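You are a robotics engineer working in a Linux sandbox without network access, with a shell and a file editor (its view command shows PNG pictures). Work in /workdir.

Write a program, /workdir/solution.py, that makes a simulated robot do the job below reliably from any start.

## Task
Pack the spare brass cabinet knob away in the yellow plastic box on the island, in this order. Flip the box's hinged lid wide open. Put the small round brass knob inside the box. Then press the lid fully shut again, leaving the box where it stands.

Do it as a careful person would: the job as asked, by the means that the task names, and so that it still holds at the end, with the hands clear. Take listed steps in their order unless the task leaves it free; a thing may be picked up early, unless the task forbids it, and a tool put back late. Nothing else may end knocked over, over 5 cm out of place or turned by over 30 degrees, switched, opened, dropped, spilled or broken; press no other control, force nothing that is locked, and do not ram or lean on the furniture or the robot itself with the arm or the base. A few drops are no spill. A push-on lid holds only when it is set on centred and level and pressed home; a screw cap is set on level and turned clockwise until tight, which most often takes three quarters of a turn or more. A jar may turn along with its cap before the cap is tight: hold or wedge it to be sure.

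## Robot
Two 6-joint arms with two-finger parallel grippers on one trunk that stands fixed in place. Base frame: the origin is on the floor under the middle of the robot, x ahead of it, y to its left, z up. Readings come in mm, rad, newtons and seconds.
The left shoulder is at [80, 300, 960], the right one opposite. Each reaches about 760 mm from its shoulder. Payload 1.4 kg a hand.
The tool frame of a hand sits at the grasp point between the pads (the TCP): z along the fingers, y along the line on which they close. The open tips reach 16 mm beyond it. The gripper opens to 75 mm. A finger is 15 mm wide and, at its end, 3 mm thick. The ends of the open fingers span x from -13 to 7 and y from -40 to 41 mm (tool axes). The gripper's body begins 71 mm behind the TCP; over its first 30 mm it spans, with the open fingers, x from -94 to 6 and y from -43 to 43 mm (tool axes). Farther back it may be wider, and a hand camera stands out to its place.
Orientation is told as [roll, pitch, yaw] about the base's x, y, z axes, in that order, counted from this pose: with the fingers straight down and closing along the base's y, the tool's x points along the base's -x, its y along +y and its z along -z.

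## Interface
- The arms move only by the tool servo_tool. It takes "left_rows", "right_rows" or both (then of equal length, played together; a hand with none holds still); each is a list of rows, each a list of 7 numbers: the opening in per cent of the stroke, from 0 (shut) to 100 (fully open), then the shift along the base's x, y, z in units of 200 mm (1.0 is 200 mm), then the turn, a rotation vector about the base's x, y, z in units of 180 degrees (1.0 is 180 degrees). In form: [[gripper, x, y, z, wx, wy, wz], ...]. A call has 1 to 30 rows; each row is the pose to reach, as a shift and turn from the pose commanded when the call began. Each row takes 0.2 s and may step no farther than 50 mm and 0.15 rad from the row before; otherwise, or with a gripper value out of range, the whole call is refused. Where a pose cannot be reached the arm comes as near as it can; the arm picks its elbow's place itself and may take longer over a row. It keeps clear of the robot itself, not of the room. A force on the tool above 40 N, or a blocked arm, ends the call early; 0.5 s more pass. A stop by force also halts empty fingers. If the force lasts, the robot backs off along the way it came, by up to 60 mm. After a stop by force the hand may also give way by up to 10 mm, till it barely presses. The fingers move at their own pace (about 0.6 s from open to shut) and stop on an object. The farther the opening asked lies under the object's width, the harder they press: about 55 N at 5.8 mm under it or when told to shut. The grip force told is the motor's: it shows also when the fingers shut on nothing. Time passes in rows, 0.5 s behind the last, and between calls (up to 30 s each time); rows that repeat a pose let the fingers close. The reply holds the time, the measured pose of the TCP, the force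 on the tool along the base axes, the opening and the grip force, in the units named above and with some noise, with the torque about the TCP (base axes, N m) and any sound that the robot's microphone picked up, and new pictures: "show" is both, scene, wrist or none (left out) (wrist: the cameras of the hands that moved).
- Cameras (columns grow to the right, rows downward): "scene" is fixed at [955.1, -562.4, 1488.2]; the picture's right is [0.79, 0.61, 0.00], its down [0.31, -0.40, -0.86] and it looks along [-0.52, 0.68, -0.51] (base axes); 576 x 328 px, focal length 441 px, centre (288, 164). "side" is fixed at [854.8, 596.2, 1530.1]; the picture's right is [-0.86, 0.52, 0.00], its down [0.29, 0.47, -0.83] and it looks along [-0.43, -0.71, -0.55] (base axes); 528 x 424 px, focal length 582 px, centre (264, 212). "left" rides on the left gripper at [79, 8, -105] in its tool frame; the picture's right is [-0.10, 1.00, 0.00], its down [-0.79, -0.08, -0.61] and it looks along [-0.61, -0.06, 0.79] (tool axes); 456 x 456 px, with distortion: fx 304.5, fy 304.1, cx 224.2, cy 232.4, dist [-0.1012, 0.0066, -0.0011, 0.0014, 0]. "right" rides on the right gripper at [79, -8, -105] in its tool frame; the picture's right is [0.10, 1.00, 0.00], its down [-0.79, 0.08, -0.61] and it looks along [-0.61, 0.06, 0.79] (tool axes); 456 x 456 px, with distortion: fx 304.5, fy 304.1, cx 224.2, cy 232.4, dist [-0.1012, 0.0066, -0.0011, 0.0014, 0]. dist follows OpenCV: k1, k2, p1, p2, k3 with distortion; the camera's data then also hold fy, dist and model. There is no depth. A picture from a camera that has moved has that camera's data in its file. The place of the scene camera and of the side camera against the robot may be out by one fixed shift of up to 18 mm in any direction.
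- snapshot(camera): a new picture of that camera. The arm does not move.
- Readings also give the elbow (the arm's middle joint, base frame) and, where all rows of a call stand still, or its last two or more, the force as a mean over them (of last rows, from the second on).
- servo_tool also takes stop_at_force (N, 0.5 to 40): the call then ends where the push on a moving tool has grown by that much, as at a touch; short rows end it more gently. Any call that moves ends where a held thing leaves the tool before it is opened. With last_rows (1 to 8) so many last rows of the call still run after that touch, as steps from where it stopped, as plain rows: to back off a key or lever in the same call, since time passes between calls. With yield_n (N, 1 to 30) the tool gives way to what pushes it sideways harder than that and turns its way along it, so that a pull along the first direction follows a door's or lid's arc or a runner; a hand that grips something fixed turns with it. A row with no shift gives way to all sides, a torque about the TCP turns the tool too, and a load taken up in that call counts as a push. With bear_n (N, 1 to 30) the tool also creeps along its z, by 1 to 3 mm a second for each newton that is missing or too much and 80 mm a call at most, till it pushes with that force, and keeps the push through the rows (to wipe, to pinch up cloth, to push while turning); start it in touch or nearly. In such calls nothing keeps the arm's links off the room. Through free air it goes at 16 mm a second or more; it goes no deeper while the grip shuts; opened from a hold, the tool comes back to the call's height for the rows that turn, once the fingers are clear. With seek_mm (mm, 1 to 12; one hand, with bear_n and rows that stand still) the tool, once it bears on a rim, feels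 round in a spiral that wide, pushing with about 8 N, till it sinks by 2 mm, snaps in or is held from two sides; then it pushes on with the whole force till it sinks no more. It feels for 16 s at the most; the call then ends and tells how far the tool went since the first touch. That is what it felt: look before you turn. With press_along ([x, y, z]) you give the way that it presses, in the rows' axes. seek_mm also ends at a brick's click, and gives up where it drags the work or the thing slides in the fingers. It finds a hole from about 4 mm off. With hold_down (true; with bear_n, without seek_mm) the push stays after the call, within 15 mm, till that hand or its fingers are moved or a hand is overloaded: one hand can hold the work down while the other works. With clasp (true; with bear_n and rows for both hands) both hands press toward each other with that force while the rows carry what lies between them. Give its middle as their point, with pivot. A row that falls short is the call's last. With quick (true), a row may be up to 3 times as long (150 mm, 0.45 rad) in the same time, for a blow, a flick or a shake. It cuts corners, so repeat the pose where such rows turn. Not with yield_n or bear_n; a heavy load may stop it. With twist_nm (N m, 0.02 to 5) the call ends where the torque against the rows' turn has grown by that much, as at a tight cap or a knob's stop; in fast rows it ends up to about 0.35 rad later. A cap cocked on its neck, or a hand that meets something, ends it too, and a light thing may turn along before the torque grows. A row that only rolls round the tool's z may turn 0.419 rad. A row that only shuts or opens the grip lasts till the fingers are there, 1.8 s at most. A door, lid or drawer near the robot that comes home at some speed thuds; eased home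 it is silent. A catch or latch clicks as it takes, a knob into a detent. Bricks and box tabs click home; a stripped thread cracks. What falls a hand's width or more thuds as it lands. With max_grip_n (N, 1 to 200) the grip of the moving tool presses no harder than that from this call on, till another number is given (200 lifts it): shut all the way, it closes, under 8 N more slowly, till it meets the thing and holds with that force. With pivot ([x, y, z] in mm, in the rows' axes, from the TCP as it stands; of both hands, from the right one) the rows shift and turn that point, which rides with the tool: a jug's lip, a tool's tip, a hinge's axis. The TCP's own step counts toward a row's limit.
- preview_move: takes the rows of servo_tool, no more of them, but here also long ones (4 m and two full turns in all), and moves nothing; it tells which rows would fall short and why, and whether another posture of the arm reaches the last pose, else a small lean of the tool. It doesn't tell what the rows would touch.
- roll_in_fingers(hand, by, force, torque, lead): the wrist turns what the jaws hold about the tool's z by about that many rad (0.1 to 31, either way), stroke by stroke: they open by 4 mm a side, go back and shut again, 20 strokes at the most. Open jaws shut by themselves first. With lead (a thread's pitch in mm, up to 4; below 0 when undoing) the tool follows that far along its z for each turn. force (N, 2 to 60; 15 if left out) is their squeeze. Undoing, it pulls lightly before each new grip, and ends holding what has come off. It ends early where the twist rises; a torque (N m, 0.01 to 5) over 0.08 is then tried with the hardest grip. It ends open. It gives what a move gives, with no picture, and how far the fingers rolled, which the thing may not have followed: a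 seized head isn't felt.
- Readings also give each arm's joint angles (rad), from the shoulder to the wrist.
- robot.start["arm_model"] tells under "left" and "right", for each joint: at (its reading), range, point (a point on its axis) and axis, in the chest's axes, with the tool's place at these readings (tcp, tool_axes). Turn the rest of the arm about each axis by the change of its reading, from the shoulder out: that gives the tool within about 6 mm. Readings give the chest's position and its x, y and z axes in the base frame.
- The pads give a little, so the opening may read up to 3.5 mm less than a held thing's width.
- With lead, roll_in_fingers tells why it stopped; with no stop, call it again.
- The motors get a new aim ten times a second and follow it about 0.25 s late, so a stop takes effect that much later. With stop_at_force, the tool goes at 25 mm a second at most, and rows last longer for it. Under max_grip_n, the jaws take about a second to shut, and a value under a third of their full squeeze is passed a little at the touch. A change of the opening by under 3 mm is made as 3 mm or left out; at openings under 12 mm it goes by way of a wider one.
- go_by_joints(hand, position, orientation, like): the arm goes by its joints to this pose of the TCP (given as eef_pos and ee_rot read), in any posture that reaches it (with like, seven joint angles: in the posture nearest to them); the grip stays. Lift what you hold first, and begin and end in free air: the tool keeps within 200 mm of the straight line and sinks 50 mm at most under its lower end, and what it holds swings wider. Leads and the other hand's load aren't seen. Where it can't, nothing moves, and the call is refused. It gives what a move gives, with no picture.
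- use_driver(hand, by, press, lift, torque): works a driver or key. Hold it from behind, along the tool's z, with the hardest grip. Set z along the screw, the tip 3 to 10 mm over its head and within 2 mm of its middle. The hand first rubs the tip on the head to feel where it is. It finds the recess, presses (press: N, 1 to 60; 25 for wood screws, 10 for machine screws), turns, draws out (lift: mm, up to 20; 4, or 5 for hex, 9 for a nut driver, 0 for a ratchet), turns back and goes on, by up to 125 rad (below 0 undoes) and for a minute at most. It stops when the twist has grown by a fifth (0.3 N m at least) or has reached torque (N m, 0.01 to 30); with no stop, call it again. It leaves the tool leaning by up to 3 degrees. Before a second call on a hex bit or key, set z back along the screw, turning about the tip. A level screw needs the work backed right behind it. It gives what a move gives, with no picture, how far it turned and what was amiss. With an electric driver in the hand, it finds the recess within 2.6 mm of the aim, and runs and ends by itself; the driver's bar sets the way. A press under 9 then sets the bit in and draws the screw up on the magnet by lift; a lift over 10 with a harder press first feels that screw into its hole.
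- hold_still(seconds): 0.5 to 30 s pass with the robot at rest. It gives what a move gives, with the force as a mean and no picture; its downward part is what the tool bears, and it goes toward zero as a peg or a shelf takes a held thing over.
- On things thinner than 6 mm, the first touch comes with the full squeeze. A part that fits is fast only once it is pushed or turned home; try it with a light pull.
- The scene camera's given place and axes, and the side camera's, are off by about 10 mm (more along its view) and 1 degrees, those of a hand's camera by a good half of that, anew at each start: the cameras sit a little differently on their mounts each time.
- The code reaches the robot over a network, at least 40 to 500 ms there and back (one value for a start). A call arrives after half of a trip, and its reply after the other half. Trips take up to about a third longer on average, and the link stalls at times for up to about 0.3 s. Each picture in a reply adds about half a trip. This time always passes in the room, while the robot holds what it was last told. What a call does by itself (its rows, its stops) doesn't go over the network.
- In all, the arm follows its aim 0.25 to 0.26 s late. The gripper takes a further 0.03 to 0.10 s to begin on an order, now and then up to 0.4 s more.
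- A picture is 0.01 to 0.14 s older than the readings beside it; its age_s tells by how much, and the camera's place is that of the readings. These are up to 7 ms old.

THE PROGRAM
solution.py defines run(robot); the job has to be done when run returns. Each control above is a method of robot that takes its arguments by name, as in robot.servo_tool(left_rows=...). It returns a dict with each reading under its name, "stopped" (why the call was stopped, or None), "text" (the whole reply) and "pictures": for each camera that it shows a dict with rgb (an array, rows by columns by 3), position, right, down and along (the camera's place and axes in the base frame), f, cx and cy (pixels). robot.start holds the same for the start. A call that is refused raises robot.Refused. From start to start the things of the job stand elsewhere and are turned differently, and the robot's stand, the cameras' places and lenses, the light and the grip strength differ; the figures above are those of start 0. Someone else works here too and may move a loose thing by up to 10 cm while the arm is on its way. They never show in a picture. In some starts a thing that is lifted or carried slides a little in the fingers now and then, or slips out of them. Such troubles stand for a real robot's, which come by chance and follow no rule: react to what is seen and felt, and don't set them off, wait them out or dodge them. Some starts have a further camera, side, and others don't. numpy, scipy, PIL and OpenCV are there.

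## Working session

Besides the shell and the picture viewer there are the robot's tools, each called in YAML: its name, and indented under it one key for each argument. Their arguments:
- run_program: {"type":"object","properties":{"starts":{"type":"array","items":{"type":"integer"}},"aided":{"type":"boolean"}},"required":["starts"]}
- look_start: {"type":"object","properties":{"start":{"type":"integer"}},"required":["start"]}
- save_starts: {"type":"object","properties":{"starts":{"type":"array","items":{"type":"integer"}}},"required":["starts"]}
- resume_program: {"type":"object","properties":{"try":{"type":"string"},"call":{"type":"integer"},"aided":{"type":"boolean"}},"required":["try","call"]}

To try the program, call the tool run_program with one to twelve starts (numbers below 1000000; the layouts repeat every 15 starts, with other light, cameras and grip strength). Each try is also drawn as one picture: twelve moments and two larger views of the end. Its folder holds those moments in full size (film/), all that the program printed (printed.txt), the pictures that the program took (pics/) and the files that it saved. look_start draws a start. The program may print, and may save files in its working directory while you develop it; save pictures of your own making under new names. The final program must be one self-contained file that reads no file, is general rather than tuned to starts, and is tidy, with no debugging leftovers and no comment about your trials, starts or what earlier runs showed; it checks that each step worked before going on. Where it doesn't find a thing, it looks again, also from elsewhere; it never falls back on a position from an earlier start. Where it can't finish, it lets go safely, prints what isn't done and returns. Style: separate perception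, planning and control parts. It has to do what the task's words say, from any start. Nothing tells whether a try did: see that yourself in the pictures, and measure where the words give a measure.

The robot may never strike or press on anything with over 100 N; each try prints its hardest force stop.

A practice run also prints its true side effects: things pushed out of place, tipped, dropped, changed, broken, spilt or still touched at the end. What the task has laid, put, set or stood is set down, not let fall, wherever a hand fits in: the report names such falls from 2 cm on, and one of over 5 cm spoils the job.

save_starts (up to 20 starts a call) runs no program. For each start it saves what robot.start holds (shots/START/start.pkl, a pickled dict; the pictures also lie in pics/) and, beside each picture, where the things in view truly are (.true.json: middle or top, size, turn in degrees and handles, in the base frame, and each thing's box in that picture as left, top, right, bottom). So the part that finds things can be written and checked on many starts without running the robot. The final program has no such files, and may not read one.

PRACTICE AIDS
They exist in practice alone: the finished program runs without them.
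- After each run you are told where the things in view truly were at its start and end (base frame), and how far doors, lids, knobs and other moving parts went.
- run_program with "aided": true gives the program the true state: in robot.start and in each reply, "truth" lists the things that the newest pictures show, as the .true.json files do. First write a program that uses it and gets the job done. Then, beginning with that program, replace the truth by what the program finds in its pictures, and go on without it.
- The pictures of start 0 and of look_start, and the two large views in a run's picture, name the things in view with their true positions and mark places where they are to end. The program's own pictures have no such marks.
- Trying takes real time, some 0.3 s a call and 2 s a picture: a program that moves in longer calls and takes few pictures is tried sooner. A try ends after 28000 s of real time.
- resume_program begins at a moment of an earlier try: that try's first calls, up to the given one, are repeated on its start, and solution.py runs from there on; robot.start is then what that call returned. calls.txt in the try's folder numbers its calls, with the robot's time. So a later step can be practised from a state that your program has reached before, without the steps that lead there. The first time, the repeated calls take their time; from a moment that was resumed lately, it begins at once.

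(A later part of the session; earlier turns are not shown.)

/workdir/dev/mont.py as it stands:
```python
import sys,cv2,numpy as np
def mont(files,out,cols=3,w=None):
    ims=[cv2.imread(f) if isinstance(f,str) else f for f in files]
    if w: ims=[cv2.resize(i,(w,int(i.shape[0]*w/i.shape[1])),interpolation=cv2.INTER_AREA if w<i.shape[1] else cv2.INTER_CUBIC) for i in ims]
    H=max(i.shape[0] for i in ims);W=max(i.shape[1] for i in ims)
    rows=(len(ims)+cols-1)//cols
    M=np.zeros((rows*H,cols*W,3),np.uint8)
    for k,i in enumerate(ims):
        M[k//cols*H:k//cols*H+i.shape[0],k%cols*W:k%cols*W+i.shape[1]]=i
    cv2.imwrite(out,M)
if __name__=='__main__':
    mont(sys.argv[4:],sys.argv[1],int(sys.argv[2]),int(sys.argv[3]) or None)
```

```bash
cd /workdir; cat > dev/crop.py <<'E'
import json,cv2,sys
sys.path.insert(0,'dev')
from mont import mont
ims=[]
for s,c in [(4,'scene'),(0,'side'),(7,'side'),(9,'side'),(14,'side'),(14,'scene'),(5,'side'),(3,'side'),(13,'side'),(12,'side'),(0,'scene'),(2,'side')]:
    T={t['name']:t for t in json.load(open(f'shots/{s}/pics/000_{c}.true.json'))['things']}
    b=T['lunch box lid']['box'];cx=(b[0]+b[2])//2;cy=(b[1]+b[3])//2+8
    im=cv2.imread(f'shots/{s}/pics/000_{c}.png')
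    im=cv2.copyMakeBorder(im,100,100,100,100,0)
    ims.append(cv2.resize(im[cy+20:cy+180,cx+20:cx+180],None,fx=3,fy=3,interpolation=cv2.INTER_CUBIC))
mont(ims,'dev/m3.png',4)
E
python3 dev/crop.py
```

```text
(no output)
```

View /workdir/dev/m3.png

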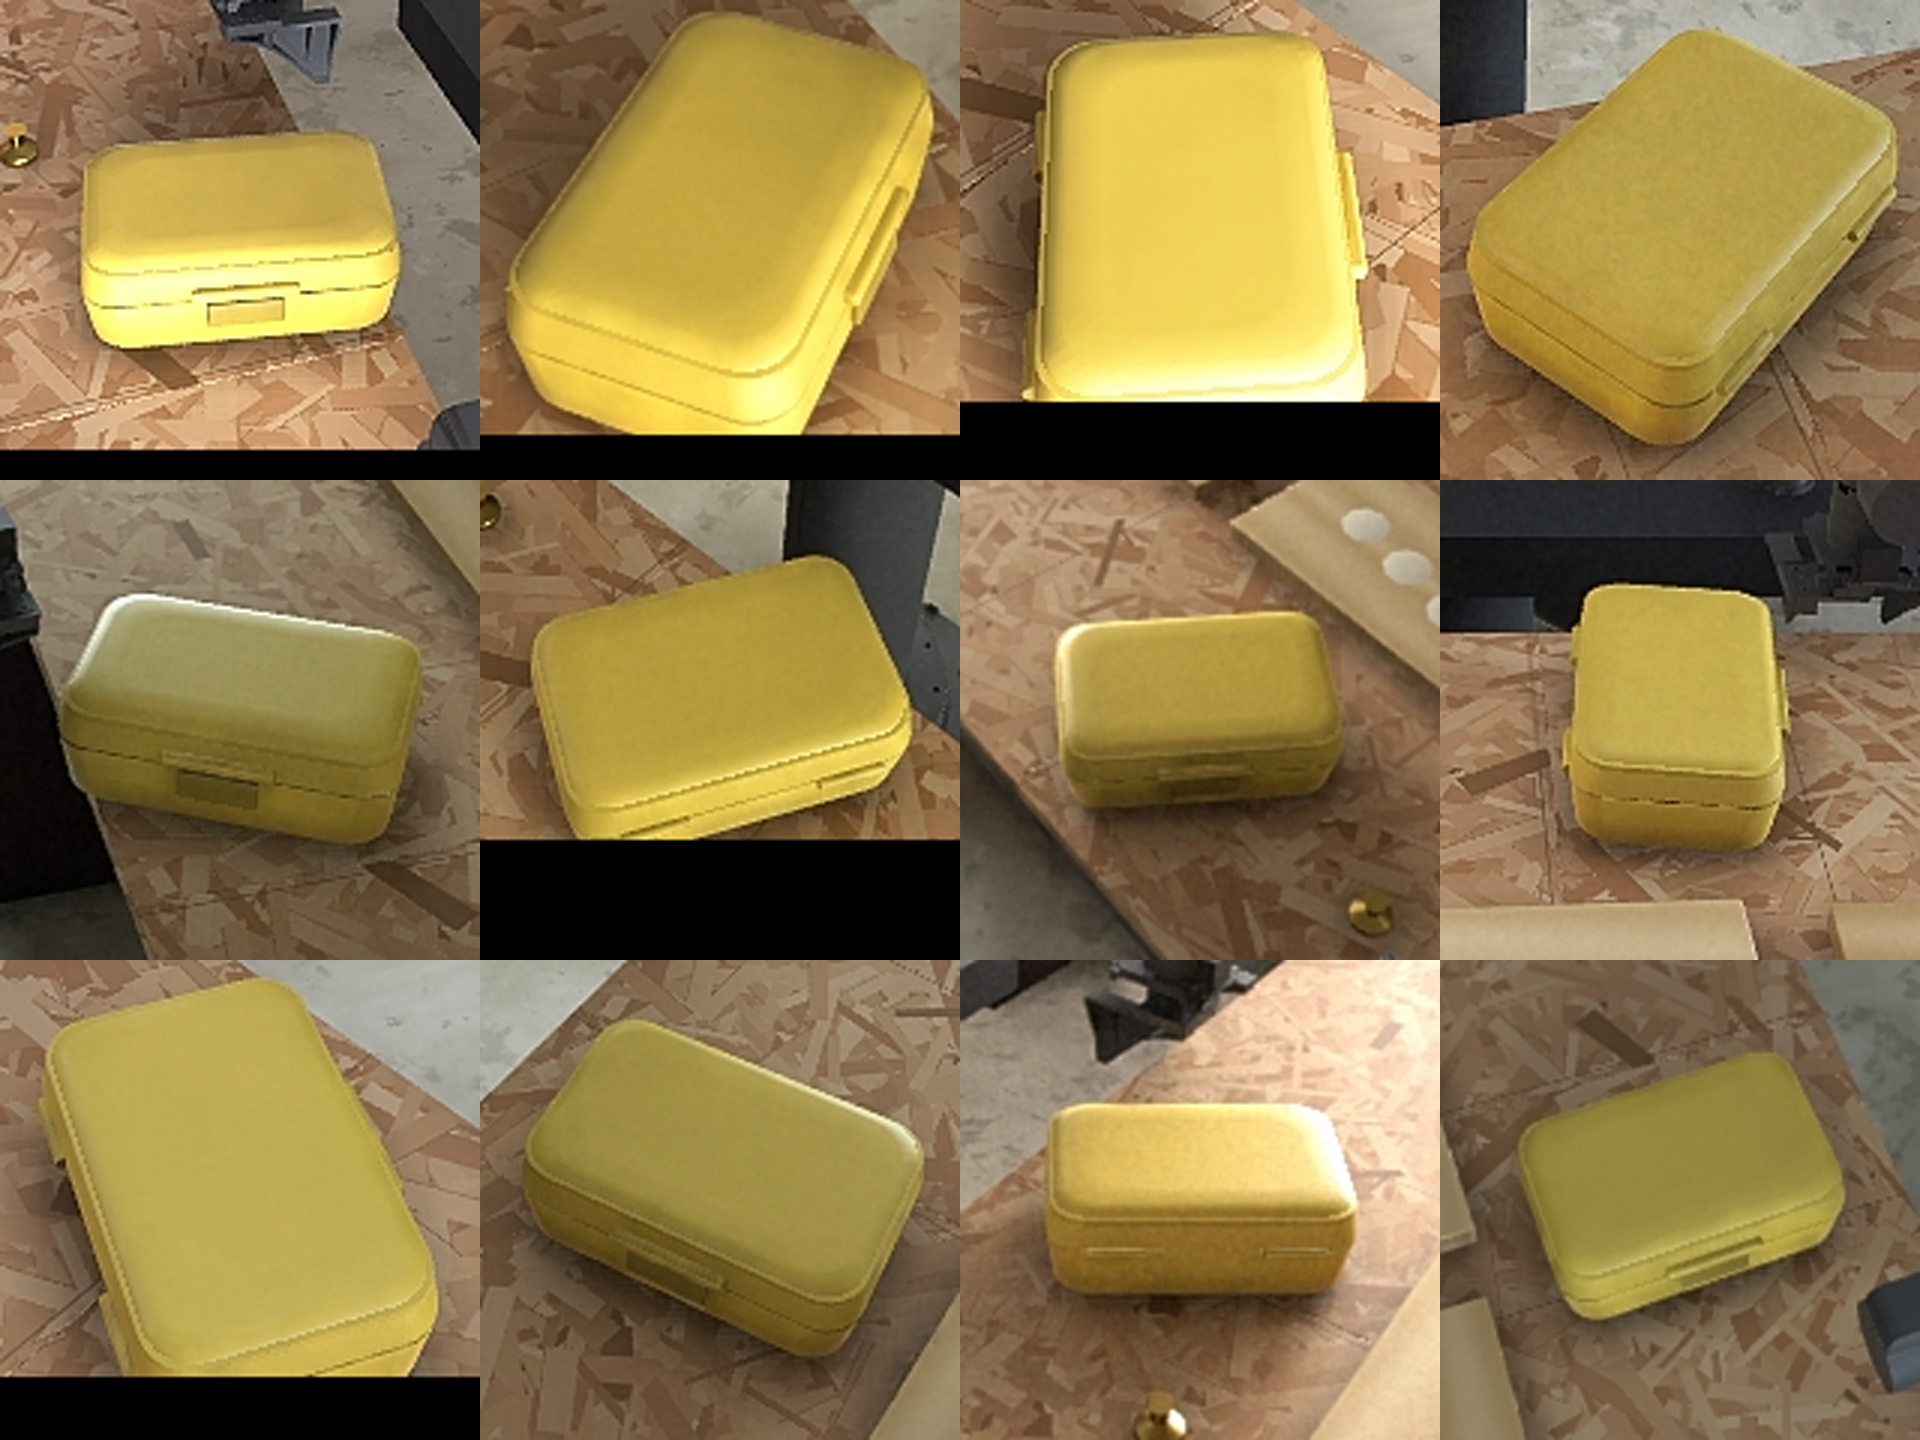

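```bash
cd /workdir; cat > dev/kin.py <<'E'
import numpy as np
from scipy.spatial.transform import Rotation as Rot
R0=np.diag([-1.,1.,-1.])
def rodr(a,t):
    K=np.array([[0,-a[2],a[1]],[a[2],0,-a[0]],[-a[1],a[0],0]])
    return np.eye(3)+np.sin(t)*K+(1-np.cos(t))*K@K
def rpy2R(r): return Rot.from_euler('xyz',r).as_matrix()@R0
def R2rpy(R): return Rot.from_matrix(R@R0).as_euler('xyz')
J=[0,1,3,4,5,6]
class Arm:
    def __init__(s,start,hand):
        m=start['arm_model'][hand]; c=np.array(start['chest position'])
        s.q0=np.array(m['at'])[J]; s.lim=np.array(m['range'])[J]
        s.pt=np.array(m['point'])[J]+c; ax=np.array(m['axis'])[J]; s.ax=ax/np.linalg.norm(ax,axis=1)[:,None]
        s.tcp=np.array(m['tcp'])+c; s.R=Rot.from_matrix(np.array(m['tool_axes']).T).as_matrix()
    def fk(s,q,full=False):
        R=np.eye(3);t=np.zeros(3);P=[];A=[]
        for i in range(6):
            P.append(R@s.pt[i]+t);A.append(R@s.ax[i])
            Ri=rodr(s.ax[i],q[i]-s.q0[i]); t=t+R@(s.pt[i]-Ri@s.pt[i]); R=R@Ri
        if full: return R@s.tcp+t,R@s.R,np.array(P),np.array(A)
        return R@s.tcp+t,R@s.R
    def ik(s,p,R,q=None,it=60,margin=0.03):
        q=s.q0.copy() if q is None else np.array(q,float)
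        for k in range(it):
            pp,RR,P,A=s.fk(q,True)
            e=np.r_[p-pp,200*Rot.from_matrix(R@RR.T).as_rotvec()]
            if np.linalg.norm(e)<0.05: break
            Jm=np.vstack([np.cross(A,pp-P).T,200*A.T])
            free=np.ones(6,bool)
            for _ in range(2):
                Jf=Jm*free
                dq=np.linalg.solve(Jf.T@Jf+50*np.eye(6),Jf.T@e)
                free&=~(((q<=s.lim[:,0]+margin+1e-9)&(dq<0))|((q>=s.lim[:,1]-margin-1e-9)&(dq>0)))
            dq*=min(1,0.4/np.abs(dq).max()) if np.abs(dq).max()>0 else 0
            q=np.clip(q+dq,s.lim[:,0]+margin,s.lim[:,1]-margin)
        return q,np.linalg.norm(e)
def tool(head,tilt,roll=0):
    """head: azimuth deg, tilt deg from straight down toward head, roll about tool z"""
    return Rot.from_euler('z',head,degrees=True).as_matrix()@Rot.from_euler('y',-tilt,degrees=True).as_matrix()@R0@Rot.from_euler('z',roll,degrees=True).as_matrix()
E
cat > dev/reach.py <<'E'
import sys,pickle;sys.path.insert(0,'dev')
from kin import *
d=pickle.load(open('shots/0/start.pkl','rb'));a=Arm(d,'right')
d1=pickle.load(open('shots/14/start.pkl','rb'))
for h in ['left','right']:
  p,R=Arm(d,h).fk(np.array(d1[h+'_joint angles'])[J]);print(p,d1[h+'_eef_pos'],R2rpy(R),d1[h+'_ee_rot'])
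for z in [905,940,1000,1050,1100,1150,1200]:
    out=[]
    for r in range(200,760,50):
        ok=[t for t in range(-20,120,5) if a.ik(np.array([60+r,-300,z]),tool(0,t))[1]<1]
        out.append(f'{r}:{min(ok) if ok else None}-{max(ok) if ok else None}')
    print(z,' '.join(out))
E
python3 dev/reach.py
```

```text
[293.42751611 376.1032428  884.2338654 ] [293.4, 376.2, 883.9] [-0.0031449  -0.00671931 -0.01006766] [-0.003, -0.007, -0.01]
[ 303.12289893 -298.30049457  884.53451765] [303.0, -297.9, 884.4] [0.00680354 0.01031621 0.00602764] [0.007, 0.01, 0.007]
905 200:-20-60 250:-20-65 300:-20-70 350:-15-80 400:-5-85 450:5-85 500:10-90 550:25-95 600:35-100 650:45-105 700:60-115 750:75-115
940 200:-20-65 250:-20-70 300:-15-75 350:-10-90 400:0-90 450:5-90 500:15-95 550:25-100 600:40-105 650:50-110 700:60-115 750:75-115
1000 200:-5-75 250:-5-85 300:0-90 350:5-100 400:10-100 450:15-100 500:25-100 550:35-105 600:45-110 650:55-115 700:65-115 750:80-115
1050 200:10-80 250:10-100 300:10-100 350:10-105 400:15-105 450:25-105 500:30-110 550:40-110 600:50-115 650:60-115 700:70-115 750:90-115
1100 200:25-90 250:20-110 300:20-110 350:20-115 400:25-115 450:30-115 500:40-115 550:50-115 600:55-115 650:65-115 700:80-115 750:95-115
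1150 200:35-105 250:30-115 300:30-115 350:30-115 400:35-115 450:40-115 500:50-115 550:55-115 600:65-115 650:75-115 700:85-115 750:105-115
1200 200:45-115 250:40-115 300:40-115 350:40-115 400:45-115 450:50-115 500:55-115 550:65-115 600:75-115 650:80-115 700:95-115 750:None-None
```

```bash
cd /workdir; cat > dev/explib.py <<'E'
import pickle,os,cv2
class Hand:
    def __init__(s,robot,name,log):
        s.robot=robot;s.name=name;s.arm=Arm(robot.start if 'arm_model' in robot.start else None,name);s.log=log
        s.r=robot.start
        s.p=np.array(s.r[name+'_eef_pos']);s.R=rpy2R(s.r[name+'_ee_rot']);s.g=s.r[name+'_gripper_width']/0.75
        s.g=min(100,s.g)
    def q(s): return np.array(s.r[s.name+'_joint angles'])[J]
    def meas(s): return np.array(s.r[s.name+'_eef_pos']),rpy2R(s.r[s.name+'_ee_rot'])
    def play(s,poses,g=None,tag='',**kw):
        if g is not None: s.g=g
        for i in range(0,len(poses),30):
            ch=poses[i:i+30]
            rows=[[float(s.g),*((p-s.p)/200).tolist(),*(Rot.from_matrix(R@s.R.T).as_rotvec()/np.pi).tolist()] for p,R in ch]
            k=dict(kw)
            if i+30<len(poses): k.pop('show',None)
            s.r=s.robot.servo_tool(**{s.name+'_rows':rows},**k)
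            s.log.append(s.r)
            s.p,s.R=ch[-1]
            pm,Rm=s.meas()
            print(len(s.log),tag,s.name,'t',s.r['t'],'cmd',s.p.round(1),'err',(pm-s.p).round(1),np.degrees(Rot.from_matrix(Rm@s.R.T).as_rotvec()).round(1),'F',s.r[s.name+'_wrist_force'],'w',s.r[s.name+'_gripper_width'],s.r['stopped'],tr(s.r))
            for ln in s.r['text'].split('\n'):
                if not ln.startswith(('left_','right_','chest','t:')): print('    |',ln[:300])
            if s.r['stopped']:
                s.p,s.R=pm,Rm
                break
        return s.r
    def line(s,p,R=None,step=20,**kw):
        p=np.array(p,float);R=s.R if R is None else R
        rv=Rot.from_matrix(R@s.R.T).as_rotvec()
        n=int(max(1,np.ceil(np.linalg.norm(p-s.p)/step),np.ceil(np.linalg.norm(rv)/0.13)))
        return s.play([(s.p+(p-s.p)*k/n,Rot.from_rotvec(rv*k/n).as_matrix()@s.R) for k in range(1,n+1)],**kw)
    def joint(s,p,R,**kw):
        q0,_=s.arm.ik(s.p,s.R,s.q());q1,e=s.arm.ik(np.array(p,float),R,q0)
        if e>1: print('UNREACH',e,q1)
        n=2
        while 1:
            P=[(s.p,s.R)]+[s.arm.fk(q0+(q1-q0)*k/n) for k in range(1,n+1)]
            if all(np.linalg.norm(a[0]-b[0])<40 and Rot.from_matrix(a[1]@b[1].T).magnitude()<0.14 for a,b in zip(P,P[1:])) or n>80: break
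            n+=1
        return s.play(P[1:],**kw)
def tr(r):
    T={t['name']:t for t in r.get('truth',[])} if isinstance(r.get('truth'),list) else ({t['name']:t for t in r['truth']['things']} if r.get('truth') else {})
    o=''
    if 'lunch box' in T: b=T['lunch box'];o+=f" box {b['centre']} {b['yaw']} tilt {b['tilt']}"
    if 'lunch box lid' in T: o+=f" lid {T['lunch box lid']['now']}"
    return o
def things(r):
    t=r['truth']
    if isinstance(t,dict): t=t['things']
    return {x['name']:x for x in t}
def look_pose(arm,target,cam,q=None):
    """tool pose putting camera at cam looking at target; best roll"""
    best=None
    a=np.array(target,float)-cam;a/=np.linalg.norm(a)
    sg=1 if arm.pt[0][1]>0 else -1
    at=np.array([-0.61,-0.06*sg,0.79]);at/=np.linalg.norm(at);ct=np.array([79,8*sg,-105.])
    Ra=Rot.align_vectors([a],[at])[0].as_matrix()
    for t in np.arange(0,360,15):
        R=rodr(a,np.radians(t))@Ra;p=cam-R@ct
        qq,e=arm.ik(p,R)
        if e<1:
            m=np.min(np.minimum(qq-arm.lim[:,0],arm.lim[:,1]-qq))
            if best is None or m>best[0]: best=(m,p,R)
    return best
E
cat > dev/e1.py <<'E'
def run(robot):
    log=[];L=Hand(robot,'left',log);Rr=Hand(robot,'right',log)
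    print(robot.start['truth'])
    T=things(robot.start);lid=T['lunch box lid'];c=np.array(T['lunch box']['centre']);h=np.array(lid['handles'][0])
    n=h-np.array(lid['pivot']);n[2]=0;n/=np.linalg.norm(n);Z=np.array([0,0,1.]);u=np.cross(Z,n)
    head=np.degrees(np.arctan2(-n[1],-n[0]))
    L.line(L.p+[-20,0,110],tool(0,15),step=30)
    for off,tilt,roll in [(n*100+Z*110,25,0),(n*60+Z*50,30,0),(n*40+Z*10,35,0),(n*30+Z*0,50,0),(n*80+Z*40+u*70,55,90),(n*30+u*60+Z*20,60,90),(n*30+Z*100+u*80,50,100),(n*20+Z*150+u*0,50,100)]:
        L.joint(h+off,tool(head,tilt,roll),show='both')
    pickle.dump(log,open('log.pkl','wb'))
E
cat > dev/mk.sh <<'E'
cat dev/kin.py dev/explib.py dev/$1.py > solution.py
E
sh dev/mk.sh e1
```

```text
(no output)
```

run_program:
  starts: [13]
  aided: true

```text
start 13: the program ran to its end; ended at 14 s after 9 calls; force stops 0; side effects: none; picture: runs/003_start13/film.png
truly, at the start (base frame, mm): lunch box lid middle [589.0, 83.0, 957.0], turned to -0.0 degrees (shut 0.0, open 105.0); brass cabinet knob middle [652.0, -89.0, 903.0], turned -84.0 degrees; lunch box middle [591.0, 82.0, 911.0], turned -117.0 degrees; shelf edge with loose banding middle [810.0, 350.0, 899.0], turned 90.0 degrees; undrilled drawer front middle [840.0, -320.0, 899.0], turned 88.0 degrees
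truly, at the end (base frame, mm): lunch box lid middle [589.0, 83.0, 957.0], turned to -0.0 degrees (shut 0.0, open 105.0); brass cabinet knob middle [652.0, -89.0, 903.0], turned -84.0 degrees; lunch box middle [591.0, 82.0, 911.0], turned -117.0 degrees; patched filler panel middle [840.0, 30.0, 899.0], turned 92.0 degrees; shelf edge with loose banding middle [810.0, 350.0, 899.0], turned 90.0 degrees; undrilled drawer front middle [840.0, -320.0, 899.0], turned 88.0 degrees
truly, parts that move: lunch box lid turns from 0 (shut) to 105 (open) degrees: -0 at the start, -0 to -0 on the way, -0 at the end
.0, 916.0]}, {'name': 'lunch box', 'centre': [591.0, 82.0, 911.0], 'size': [210.0, 138.0, 43.0], 'yaw': -117.0, 'tilt': 0, 'foot_top_z': [890.0, 933.0]}, {'name': 'shelf edge with loose banding', 'centre': [810.0, 350.0, 899.0], 'size': [260.0, 100.0, 19.0], 'yaw': 90.0, 'tilt': 0, 'foot_top_z': [890.0, 909.0]}, {'name': 'undrilled drawer front', 'centre': [840.0, -320.0, 899.0], 'size': [330.0, 150.0, 19.0], 'yaw': 88.0, 'tilt': 0, 'foot_top_z': [890.0, 909.0]}]
1  left t 1.4 cmd [377.2 299.3 995.4] err [ 2.8 -0.9 -5.8] [ 0.1  0.8 -0.3] F [-2.4, -0.4, -3.1] w 75.1 None  box [591.0, 82.0, 911.0] -117.0 tilt 0 lid -0.0
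    | left joints allow a turn about the tool's z of: [2.094, -2.094]
2  left t 3.0 cmd [ 438.   160.6 1050. ] err [-1.1  1.  -0.1] [-0.1 -0.3  0.7] F [-2.5, 0.9, -3.4] w 75.1 None  box [591.0, 82.0, 911.0] -117.0 tilt 0 lid -0.0
    | left joints allow a turn about the tool's z of: [1.92, -2.269]
3  left t 4.3 cmd [473.6 142.3 990. ] err [2.2 3.  3.5] [-0.1 -0.6  0.3] F [-5.0, 2.0, -0.8] w 75.1 None  box [591.0, 82.0, 911.0] -117.0 tilt 0 lid -0.0
    | left joints allow a turn about the tool's z of: [1.92, -2.269]
4  left t 5.5 cmd [491.4 133.2 950. ] err [2.6 4.1 5.2] [ 0.1 -0.3  0.2] F [0.3, -0.6, 2.8] w 75.1 None  box [591.0, 82.0, 911.0] -117.0 tilt 0 lid -0.0
    | left joints allow a turn about the tool's z of: [1.92, -2.094]
5  left t 6.7 cmd [500.3 128.7 940. ] err [ 2.9  0.8 -1.9] [ 0.3  0.2 -0.1] F [6.1, -2.8, 0.6] w 75.1 None  box [591.0, 82.0, 911.0] -117.0 tilt 0 lid -0.0
    | left joints allow a turn about the tool's z of: [1.92, -2.094]
6  left t 9.8 cmd [423.9  89.1 980. ] err [ 0.9 -0.5 -3. ] [0.  0.6 0.2] F [4.7, -3.1, 0.6] w 75.1 None  box [591.0, 82.0, 911.0] -117.0 tilt 0 lid -0.0
    | left joints allow a turn about the tool's z of: [0.524, -3.665]
7  left t 11.0 cmd [473.   75.3 960. ] err [-4.4  1.3 -1.8] [0.5 0.8 0.3] F [-4.1, 1.8, 0.3] w 75.1 None  box [591.0, 82.0, 911.0] -117.0 tilt 0 lid -0.0
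    | left joints allow a turn about the tool's z of: [0.524, -3.665]
8  left t 12.4 cmd [ 463.8   57.5 1040. ] err [-0.1 -1.3 -9.2] [-0.1  0.6  0.2] F [2.4, -1.0, -2.5] w 75.1 None  box [591.0, 82.0, 911.0] -117.0 tilt 0 lid -0.0
    | left joints allow a turn about the tool's z of: [0.349, -3.665]
9  left t 13.7 cmd [ 509.2  124.1 1090. ] err [ 3.6 -0.3 -3.8] [0.2 0.2 0.5] F [-2.1, 0.4, -2.9] w 75.1 None  box [591.0, 82.0, 911.0] -117.0 tilt 0 lid -0.0
    | left joints allow a turn about the tool's z of: [0.175, -3.84]
```

```bash
cd /workdir; ls -R runs/003_start13 | head -80; cat runs/003_start13/calls.txt | cut -c1-200; python3 dev/mont.py dev/m.png 4 0 runs/003_start13/pics/00[1-9]*left.png
```

```text
runs/003_start13:
calls.txt
film
film.png
log.pkl
pics
printed.txt
solution.py

runs/003_start13/film:
00_0s.png
01_3s.png
02_4s.png
03_4s.png
04_5s.png
05_7s.png
06_10s.png
07_11s.png
08_12s.png
09_12s.png
10_14s.png
11_14s.png

runs/003_start13/pics:
000_left.json
000_left.png
000_right.json
000_right.png
000_scene.json
000_scene.png
000_side.json
000_side.png
002_left.json
002_left.png
002_scene.json
002_scene.png
003_left.json
003_left.png
003_scene.json
003_scene.png
004_left.json
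004_left.png
004_scene.json
004_scene.png
005_left.json
005_left.png
005_scene.json
005_scene.png
006_left.json
006_left.png
006_scene.json
006_scene.png
007_left.json
007_left.png
007_scene.json
007_scene.png
008_left.json
008_left.png
008_scene.json
008_scene.png
009_left.json
009_left.png
009_scene.json
009_scene.png
1 1.4 s servo_tool
2 3.0 s servo_tool
3 4.3 s servo_tool
4 5.5 s servo_tool
5 6.7 s servo_tool
6 9.8 s servo_tool
7 11.0 s servo_tool
8 12.4 s servo_tool
9 13.7 s servo_tool
```

View /workdir/dev/m.png

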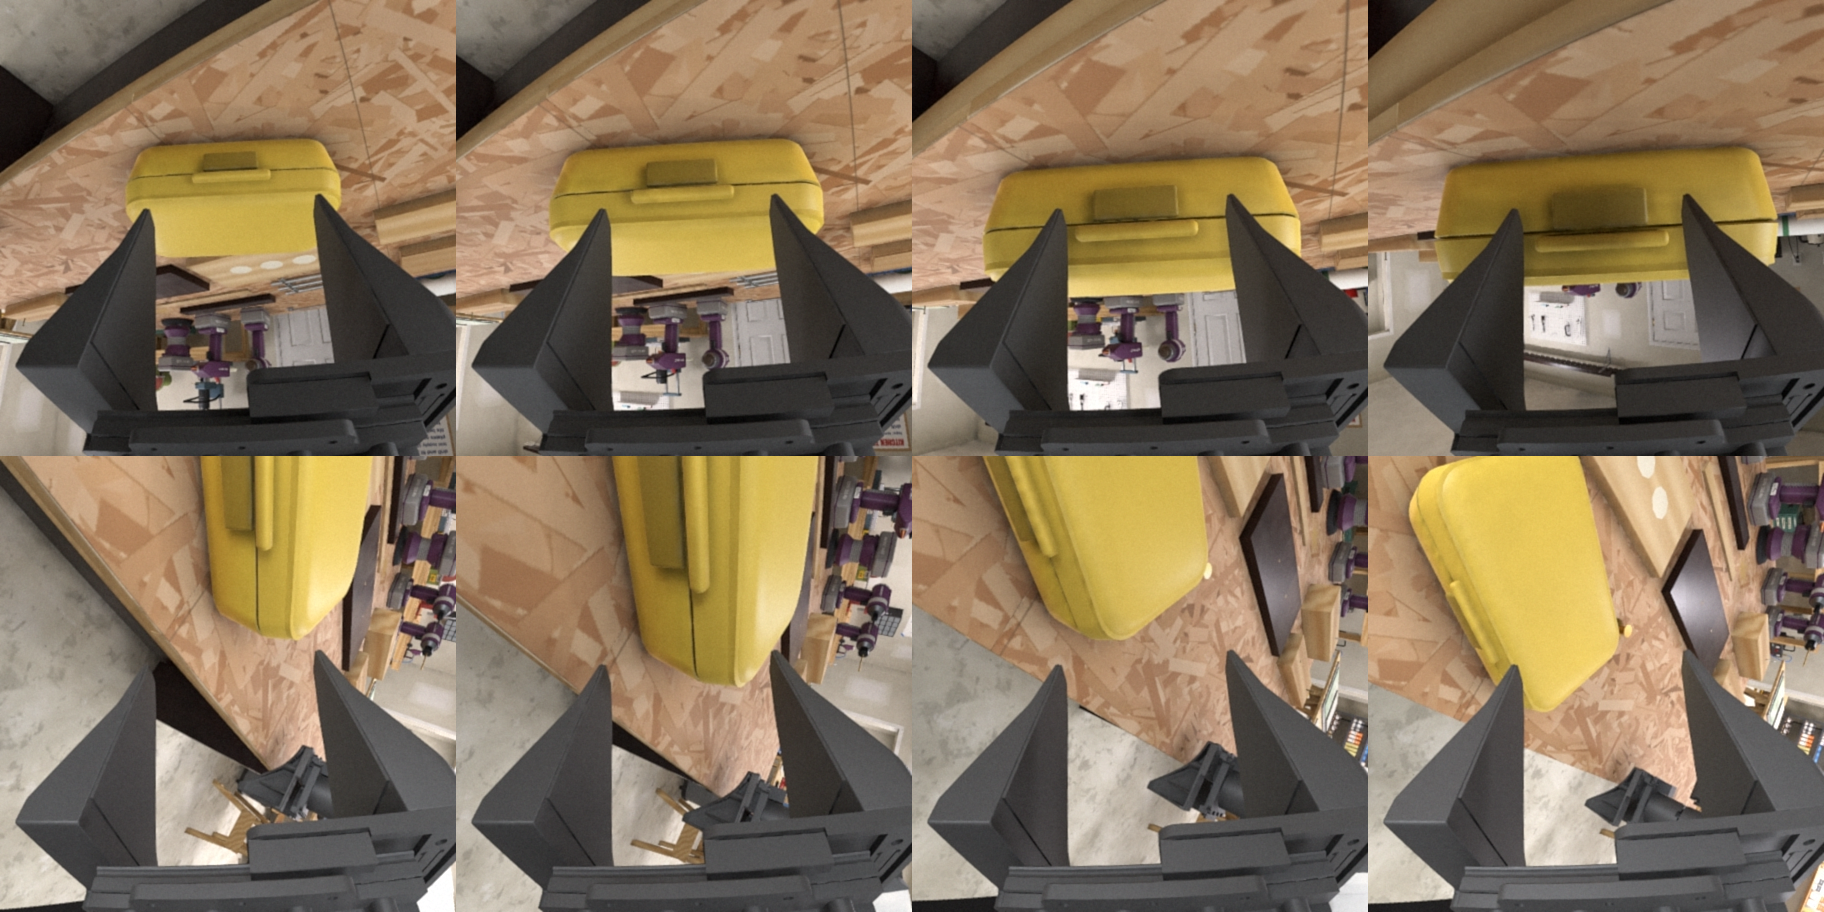

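View /workdir/runs/003_start13/film.png

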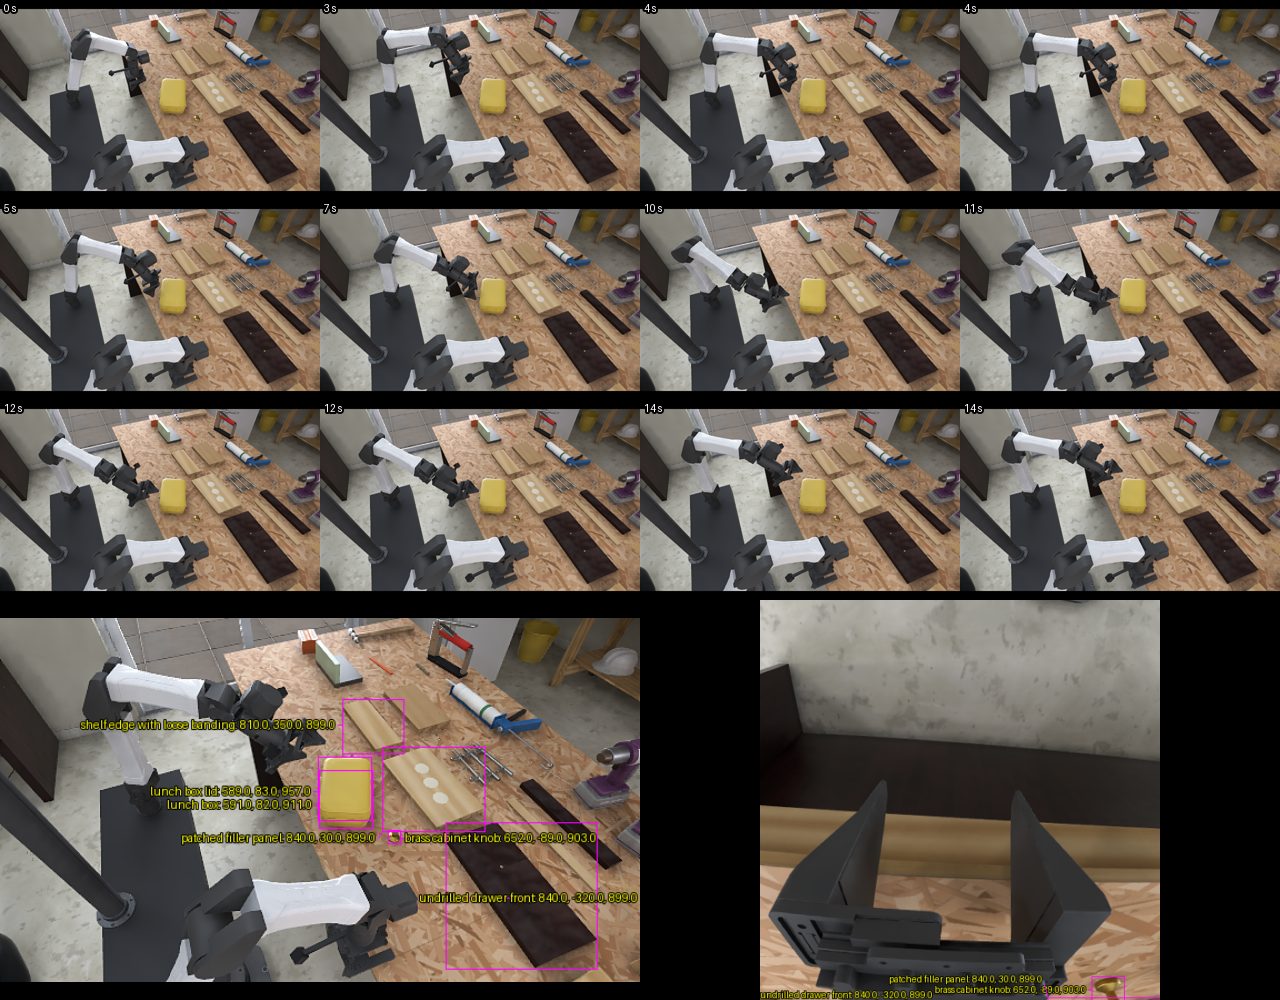

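```bash
cd /workdir; python3 - <<'E'
import cv2,sys
sys.path.insert(0,'dev')
from mont import mont
P='runs/003_start13/pics/'
a=cv2.imread(P+'005_left.png')[130:310,50:430];b=cv2.imread(P+'003_left.png')[120:300,40:420];c=cv2.imread(P+'007_left.png')[0:250,130:400];d=cv2.imread(P+'009_left.png')[0:270,20:290]
f=lambda i,k:cv2.resize(i,None,fx=k,fy=k,interpolation=cv2.INTER_CUBIC)
mont([f(a,4),f(b,4)],'dev/m.png',1);mont([f(c,3.5),f(d,3.5)],'dev/m2.png',2)
E
```

```text
(no output)
```

View /workdir/dev/m.png

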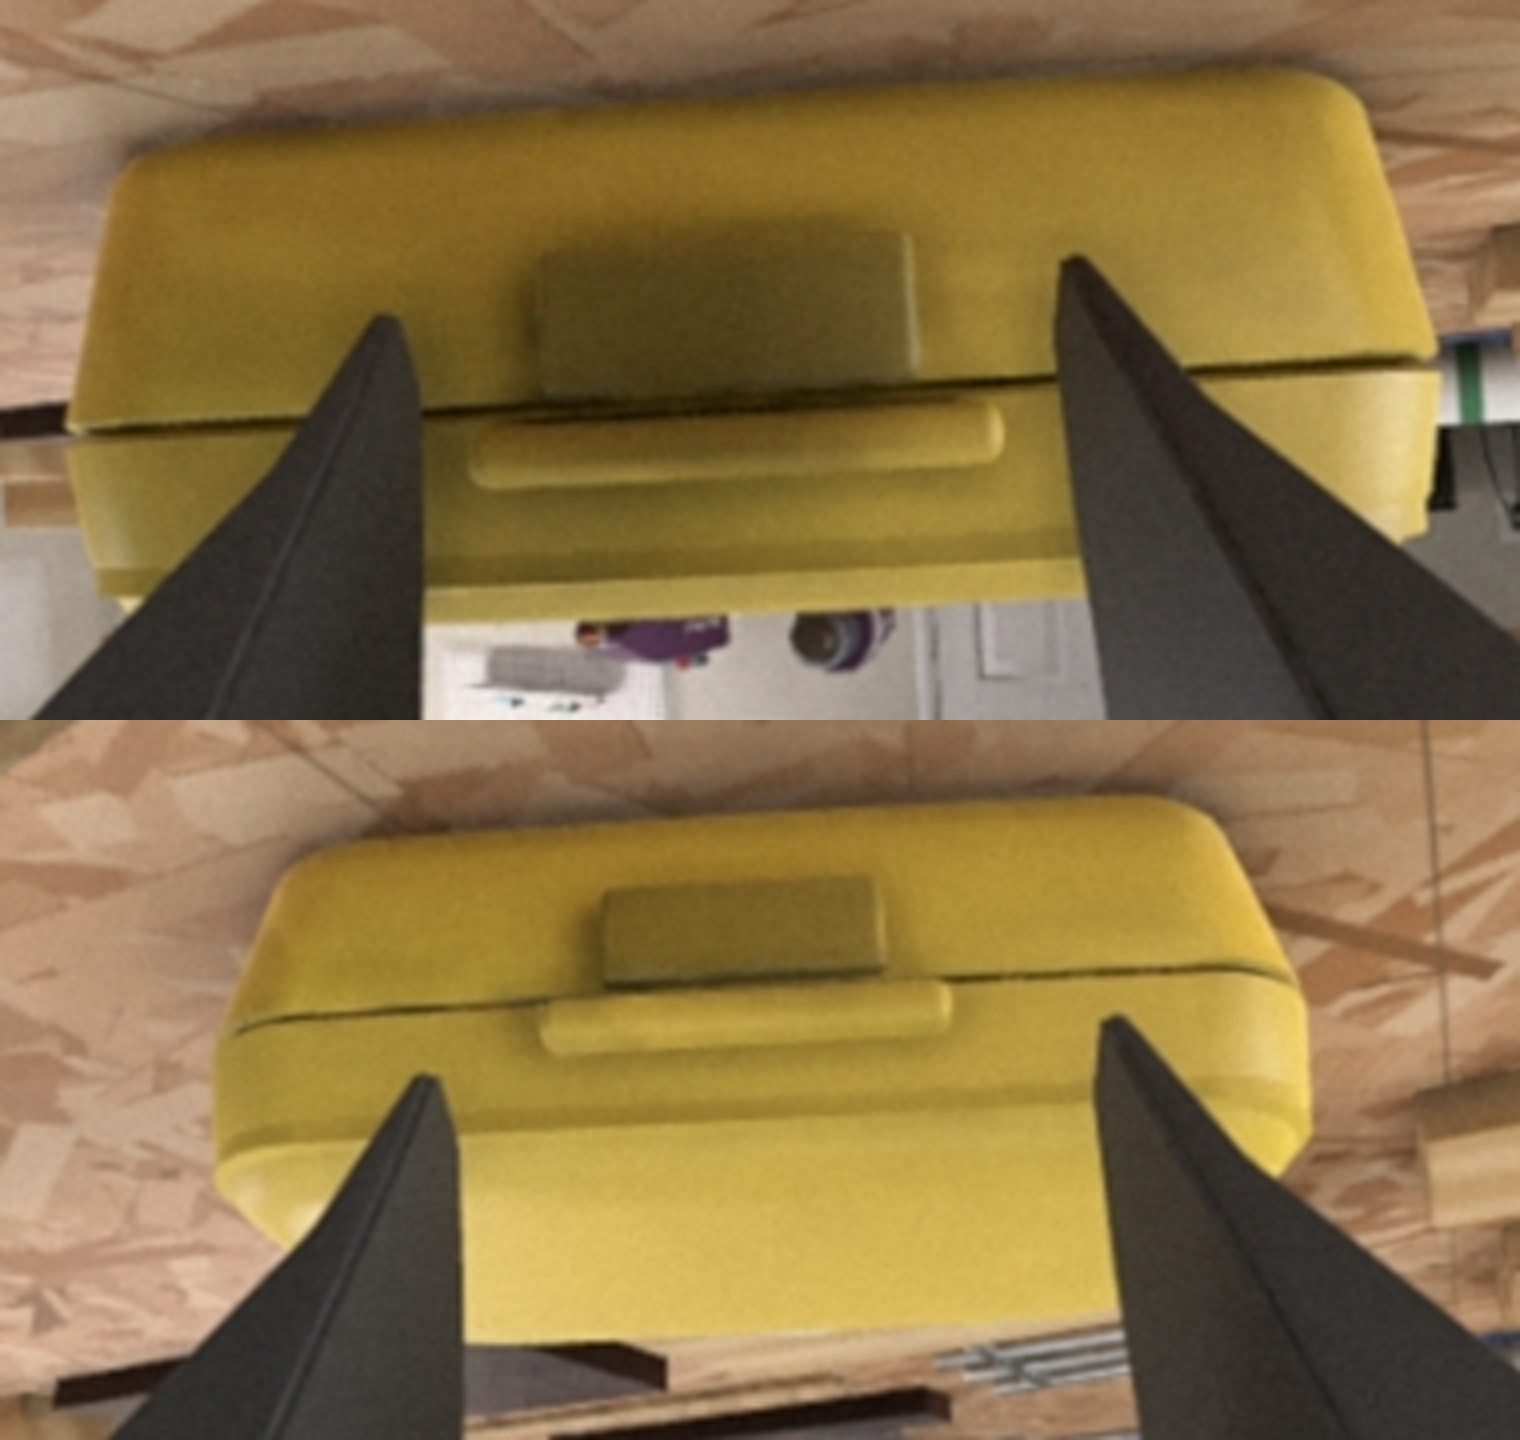

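View /workdir/dev/m2.png

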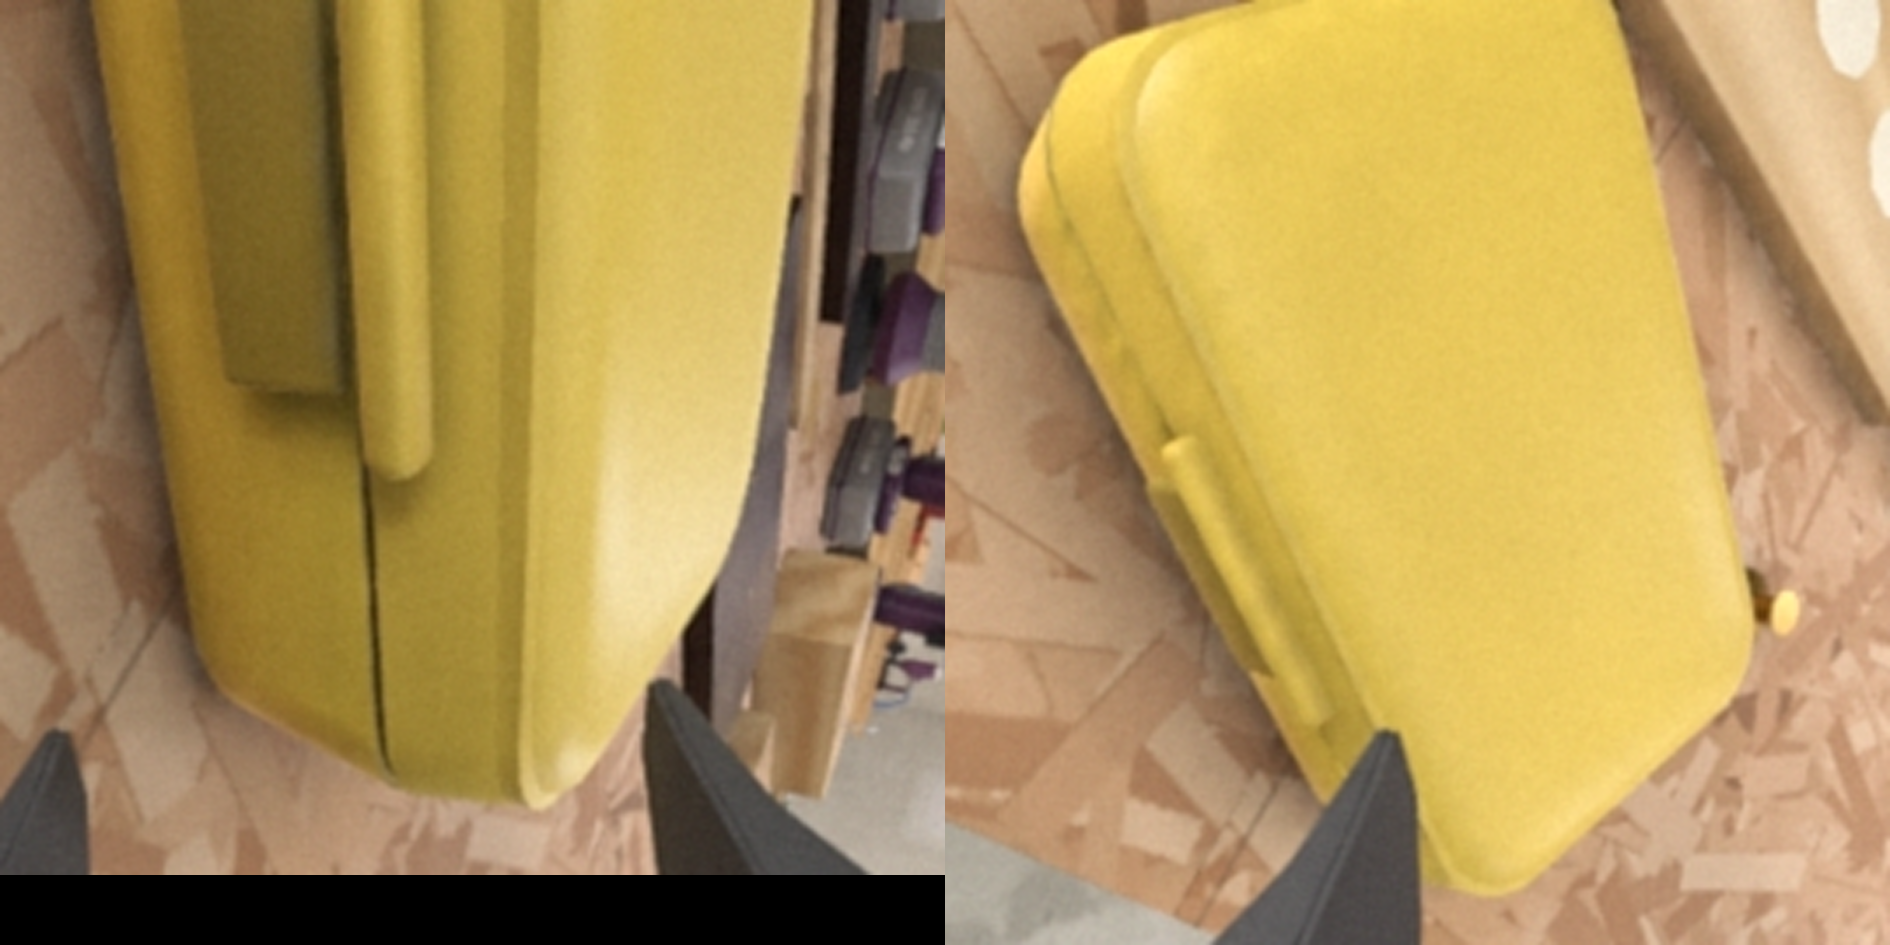

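```bash
cd /workdir; cat >> dev/explib.py <<'E'
def settle(H,p,R,n=1,**kw):
    H.line(p+getattr(H,'off',0),R,**({} if n else kw))
    for i in range(n):
        pm,_=H.meas();H.off=H.p-pm
        H.line(p+H.off,R,**(kw if i==n-1 else {}))
def frame(r):
    T=things(r);lid=T['lunch box lid'];c=np.array(T['lunch box']['centre']);c[2]=890
    y=np.radians(T['lunch box']['yaw']);n=np.array([np.sin(y),-np.cos(y),0]);Z=np.array([0,0,1.]);u=np.cross(Z,n)
    return c,n,u,Z
E
cat > dev/e2.py <<'E'
def run(robot):
    log=[];L=Hand(robot,'left',log);Rr=Hand(robot,'right',log)
    c,n,u,Z=frame(robot.start)
    head=np.degrees(np.arctan2(-n[1],-n[0]))
    L.line(L.p+[-20,0,110],tool(0,15),step=30)
    R=tool(head,75,90);tip=np.array([0,-37.5,16])
    L.joint(c+n*110+Z*60-R@tip,R)
    settle(L,c+n*90+Z*35-R@tip,R,show='wrist')
    settle(L,c+n*71+Z*35-R@tip,R,show='wrist')
    for z in [45,52,60,70]:
        L.line(c+n*70+Z*z-R@tip+L.off,R,step=3,show='both')
    for a in [15,25,40]:
        a=np.radians(a)
        L.line(c+n*(-71+141*np.cos(a))+Z*(44+141*np.sin(a))-R@tip+L.off,R,step=6,show='both')
    pickle.dump(log,open('log.pkl','wb'))
E
sh dev/mk.sh e2
```

```text
(no output)
```

run_program:
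  starts: [13]
  aided: true

```text
start 13: the program ran to its end; ended at 20 s after 13 calls; force stops 0; side effects: none; picture: runs/004_start13/film.png
truly, at the start (base frame, mm): lunch box lid middle [589.0, 83.0, 957.0], turned to -0.0 degrees (shut 0.0, open 105.0); brass cabinet knob middle [652.0, -89.0, 903.0], turned -84.0 degrees; lunch box middle [591.0, 82.0, 911.0], turned -117.0 degrees; shelf edge with loose banding middle [810.0, 350.0, 899.0], turned 90.0 degrees; undrilled drawer front middle [840.0, -320.0, 899.0], turned 88.0 degrees
truly, at the end (base frame, mm): lunch box lid middle [590.0, 82.0, 957.0], turned to -0.0 degrees (shut 0.0, open 105.0); brass cabinet knob middle [652.0, -89.0, 903.0], turned -84.0 degrees; lunch box middle [593.0, 81.0, 912.0], turned -117.0 degrees; patched filler panel middle [840.0, 30.0, 899.0], turned 92.0 degrees; shelf edge with loose banding middle [810.0, 350.0, 899.0], turned 90.0 degrees; undrilled drawer front middle [840.0, -320.0, 899.0], turned 88.0 degrees
truly, parts that move: lunch box lid turns from 0 (shut) to 105 (open) degrees: -0 at the start, -0 to -0 on the way, -0 at the end
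3.665]
3  left t 6.6 cmd [505.7 125.5 965.4] err [-2.2  1.8 -1.8] [0.  0.6 0.3] F [-3.7, -0.3, 2.8] w 75.1 None  box [591.0, 82.0, 911.0] -117.0 tilt 0 lid -0.0
    | left joints allow a turn about the tool's z of: [0.349, -3.665]
4  left t 7.4 cmd [507.9 123.6 967.1] err [-0.4  1.2  0.2] [-0.1 -0.1  0.3] F [-2.9, 1.7, 0.6] w 75.1 None  box [591.0, 82.0, 911.0] -117.0 tilt 0 lid -0.0
    | left joints allow a turn about the tool's z of: [0.349, -3.665]
5  left t 8.3 cmd [524.8 115.  967.1] err [-1.3  1.6  2.7] [-0.4 -0.6  0.2] F [-5.4, 2.6, 1.2] w 75.1 None  box [591.0, 82.0, 911.0] -117.0 tilt 0 lid -0.0
    | left joints allow a turn about the tool's z of: [0.349, -3.665]
6  left t 9.2 cmd [523.9 115.3 962.7] err [-0.5  1.   3.9] [-0.2 -0.2  0.2] F [-1.2, 0.9, 2.8] w 75.1 None  box [591.0, 82.0, 911.0] -117.0 tilt 0 lid -0.0
    | left joints allow a turn about the tool's z of: [0.349, -3.665]
7  left t 10.7 cmd [524.8 114.8 972.7] err [-1.4  0.6 -7.3] [0.2 0.7 0.1] F [-0.1, 1.1, -4.8] w 75.1 None  box [591.0, 82.0, 911.0] -117.0 tilt 0 lid -0.0
    | left joints allow a turn about the tool's z of: [0.349, -3.665]
8  left t 12.0 cmd [524.8 114.8 979.7] err [-1.   0.5 -8.4] [0.2 0.7 0.1] F [0.4, 0.8, -2.8] w 75.1 None  box [591.0, 82.0, 911.0] -117.0 tilt 0 lid -0.0
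    | left joints allow a turn about the tool's z of: [0.349, -3.665]
9  left t 13.4 cmd [524.8 114.8 987.7] err [ 0.2  0.7 -9.3] [0.3 0.9 0.2] F [-1.7, 1.3, -3.3] w 75.1 None  box [591.0, 82.0, 912.0] -117.0 tilt 0 lid 0.0
    | left joints allow a turn about the tool's z of: [0.349, -3.665]
10  left t 15.0 cmd [524.8 114.8 997.7] err [ -1.3   1.1 -10.9] [0.5 1.3 0.1] F [-1.1, -0.5, -2.9] w 75.1 None  box [592.0, 82.0, 912.0] -117.0 tilt 0 lid -0.0
    | left joints allow a turn about the tool's z of: [0.349, -3.665]
11  left t 16.2 cmd [ 529.1  112.6 1008.2] err [-0.6  1.1 -7.8] [0.2 0.6 0.1] F [1.1, -0.2, -1.9] w 75.1 None  box [593.0, 81.0, 912.0] -117.0 tilt 0 lid -0.0
    | left joints allow a turn about the tool's z of: [0.349, -3.665]
12  left t 17.9 cmd [ 536.6  108.8 1031.3] err [ 0.6  0.4 -8.1] [0.2 0.6 0.1] F [-0.6, -0.9, -2.8] w 75.1 None  box [593.0, 81.0, 912.0] -117.0 tilt 0 lid -0.0
    | left joints allow a turn about the tool's z of: [0.349, -3.665]
13  left t 20.1 cmd [ 554.2   99.8 1062.3] err [0.1 0.8 0.3] [-0.2 -0.2  0.1] F [-2.6, 2.6, -0.5] w 75.1 None  box [593.0, 81.0, 912.0] -117.0 tilt 0 lid -0.0
    | left joints allow a turn about the tool's z of: [0.349, -3.665]
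```

```bash
cd /workdir; python3 dev/mont.py dev/m.png 4 0 $(ls runs/004_start13/pics/0*left.png | tail -n +3)
```

```text
(no output)
```

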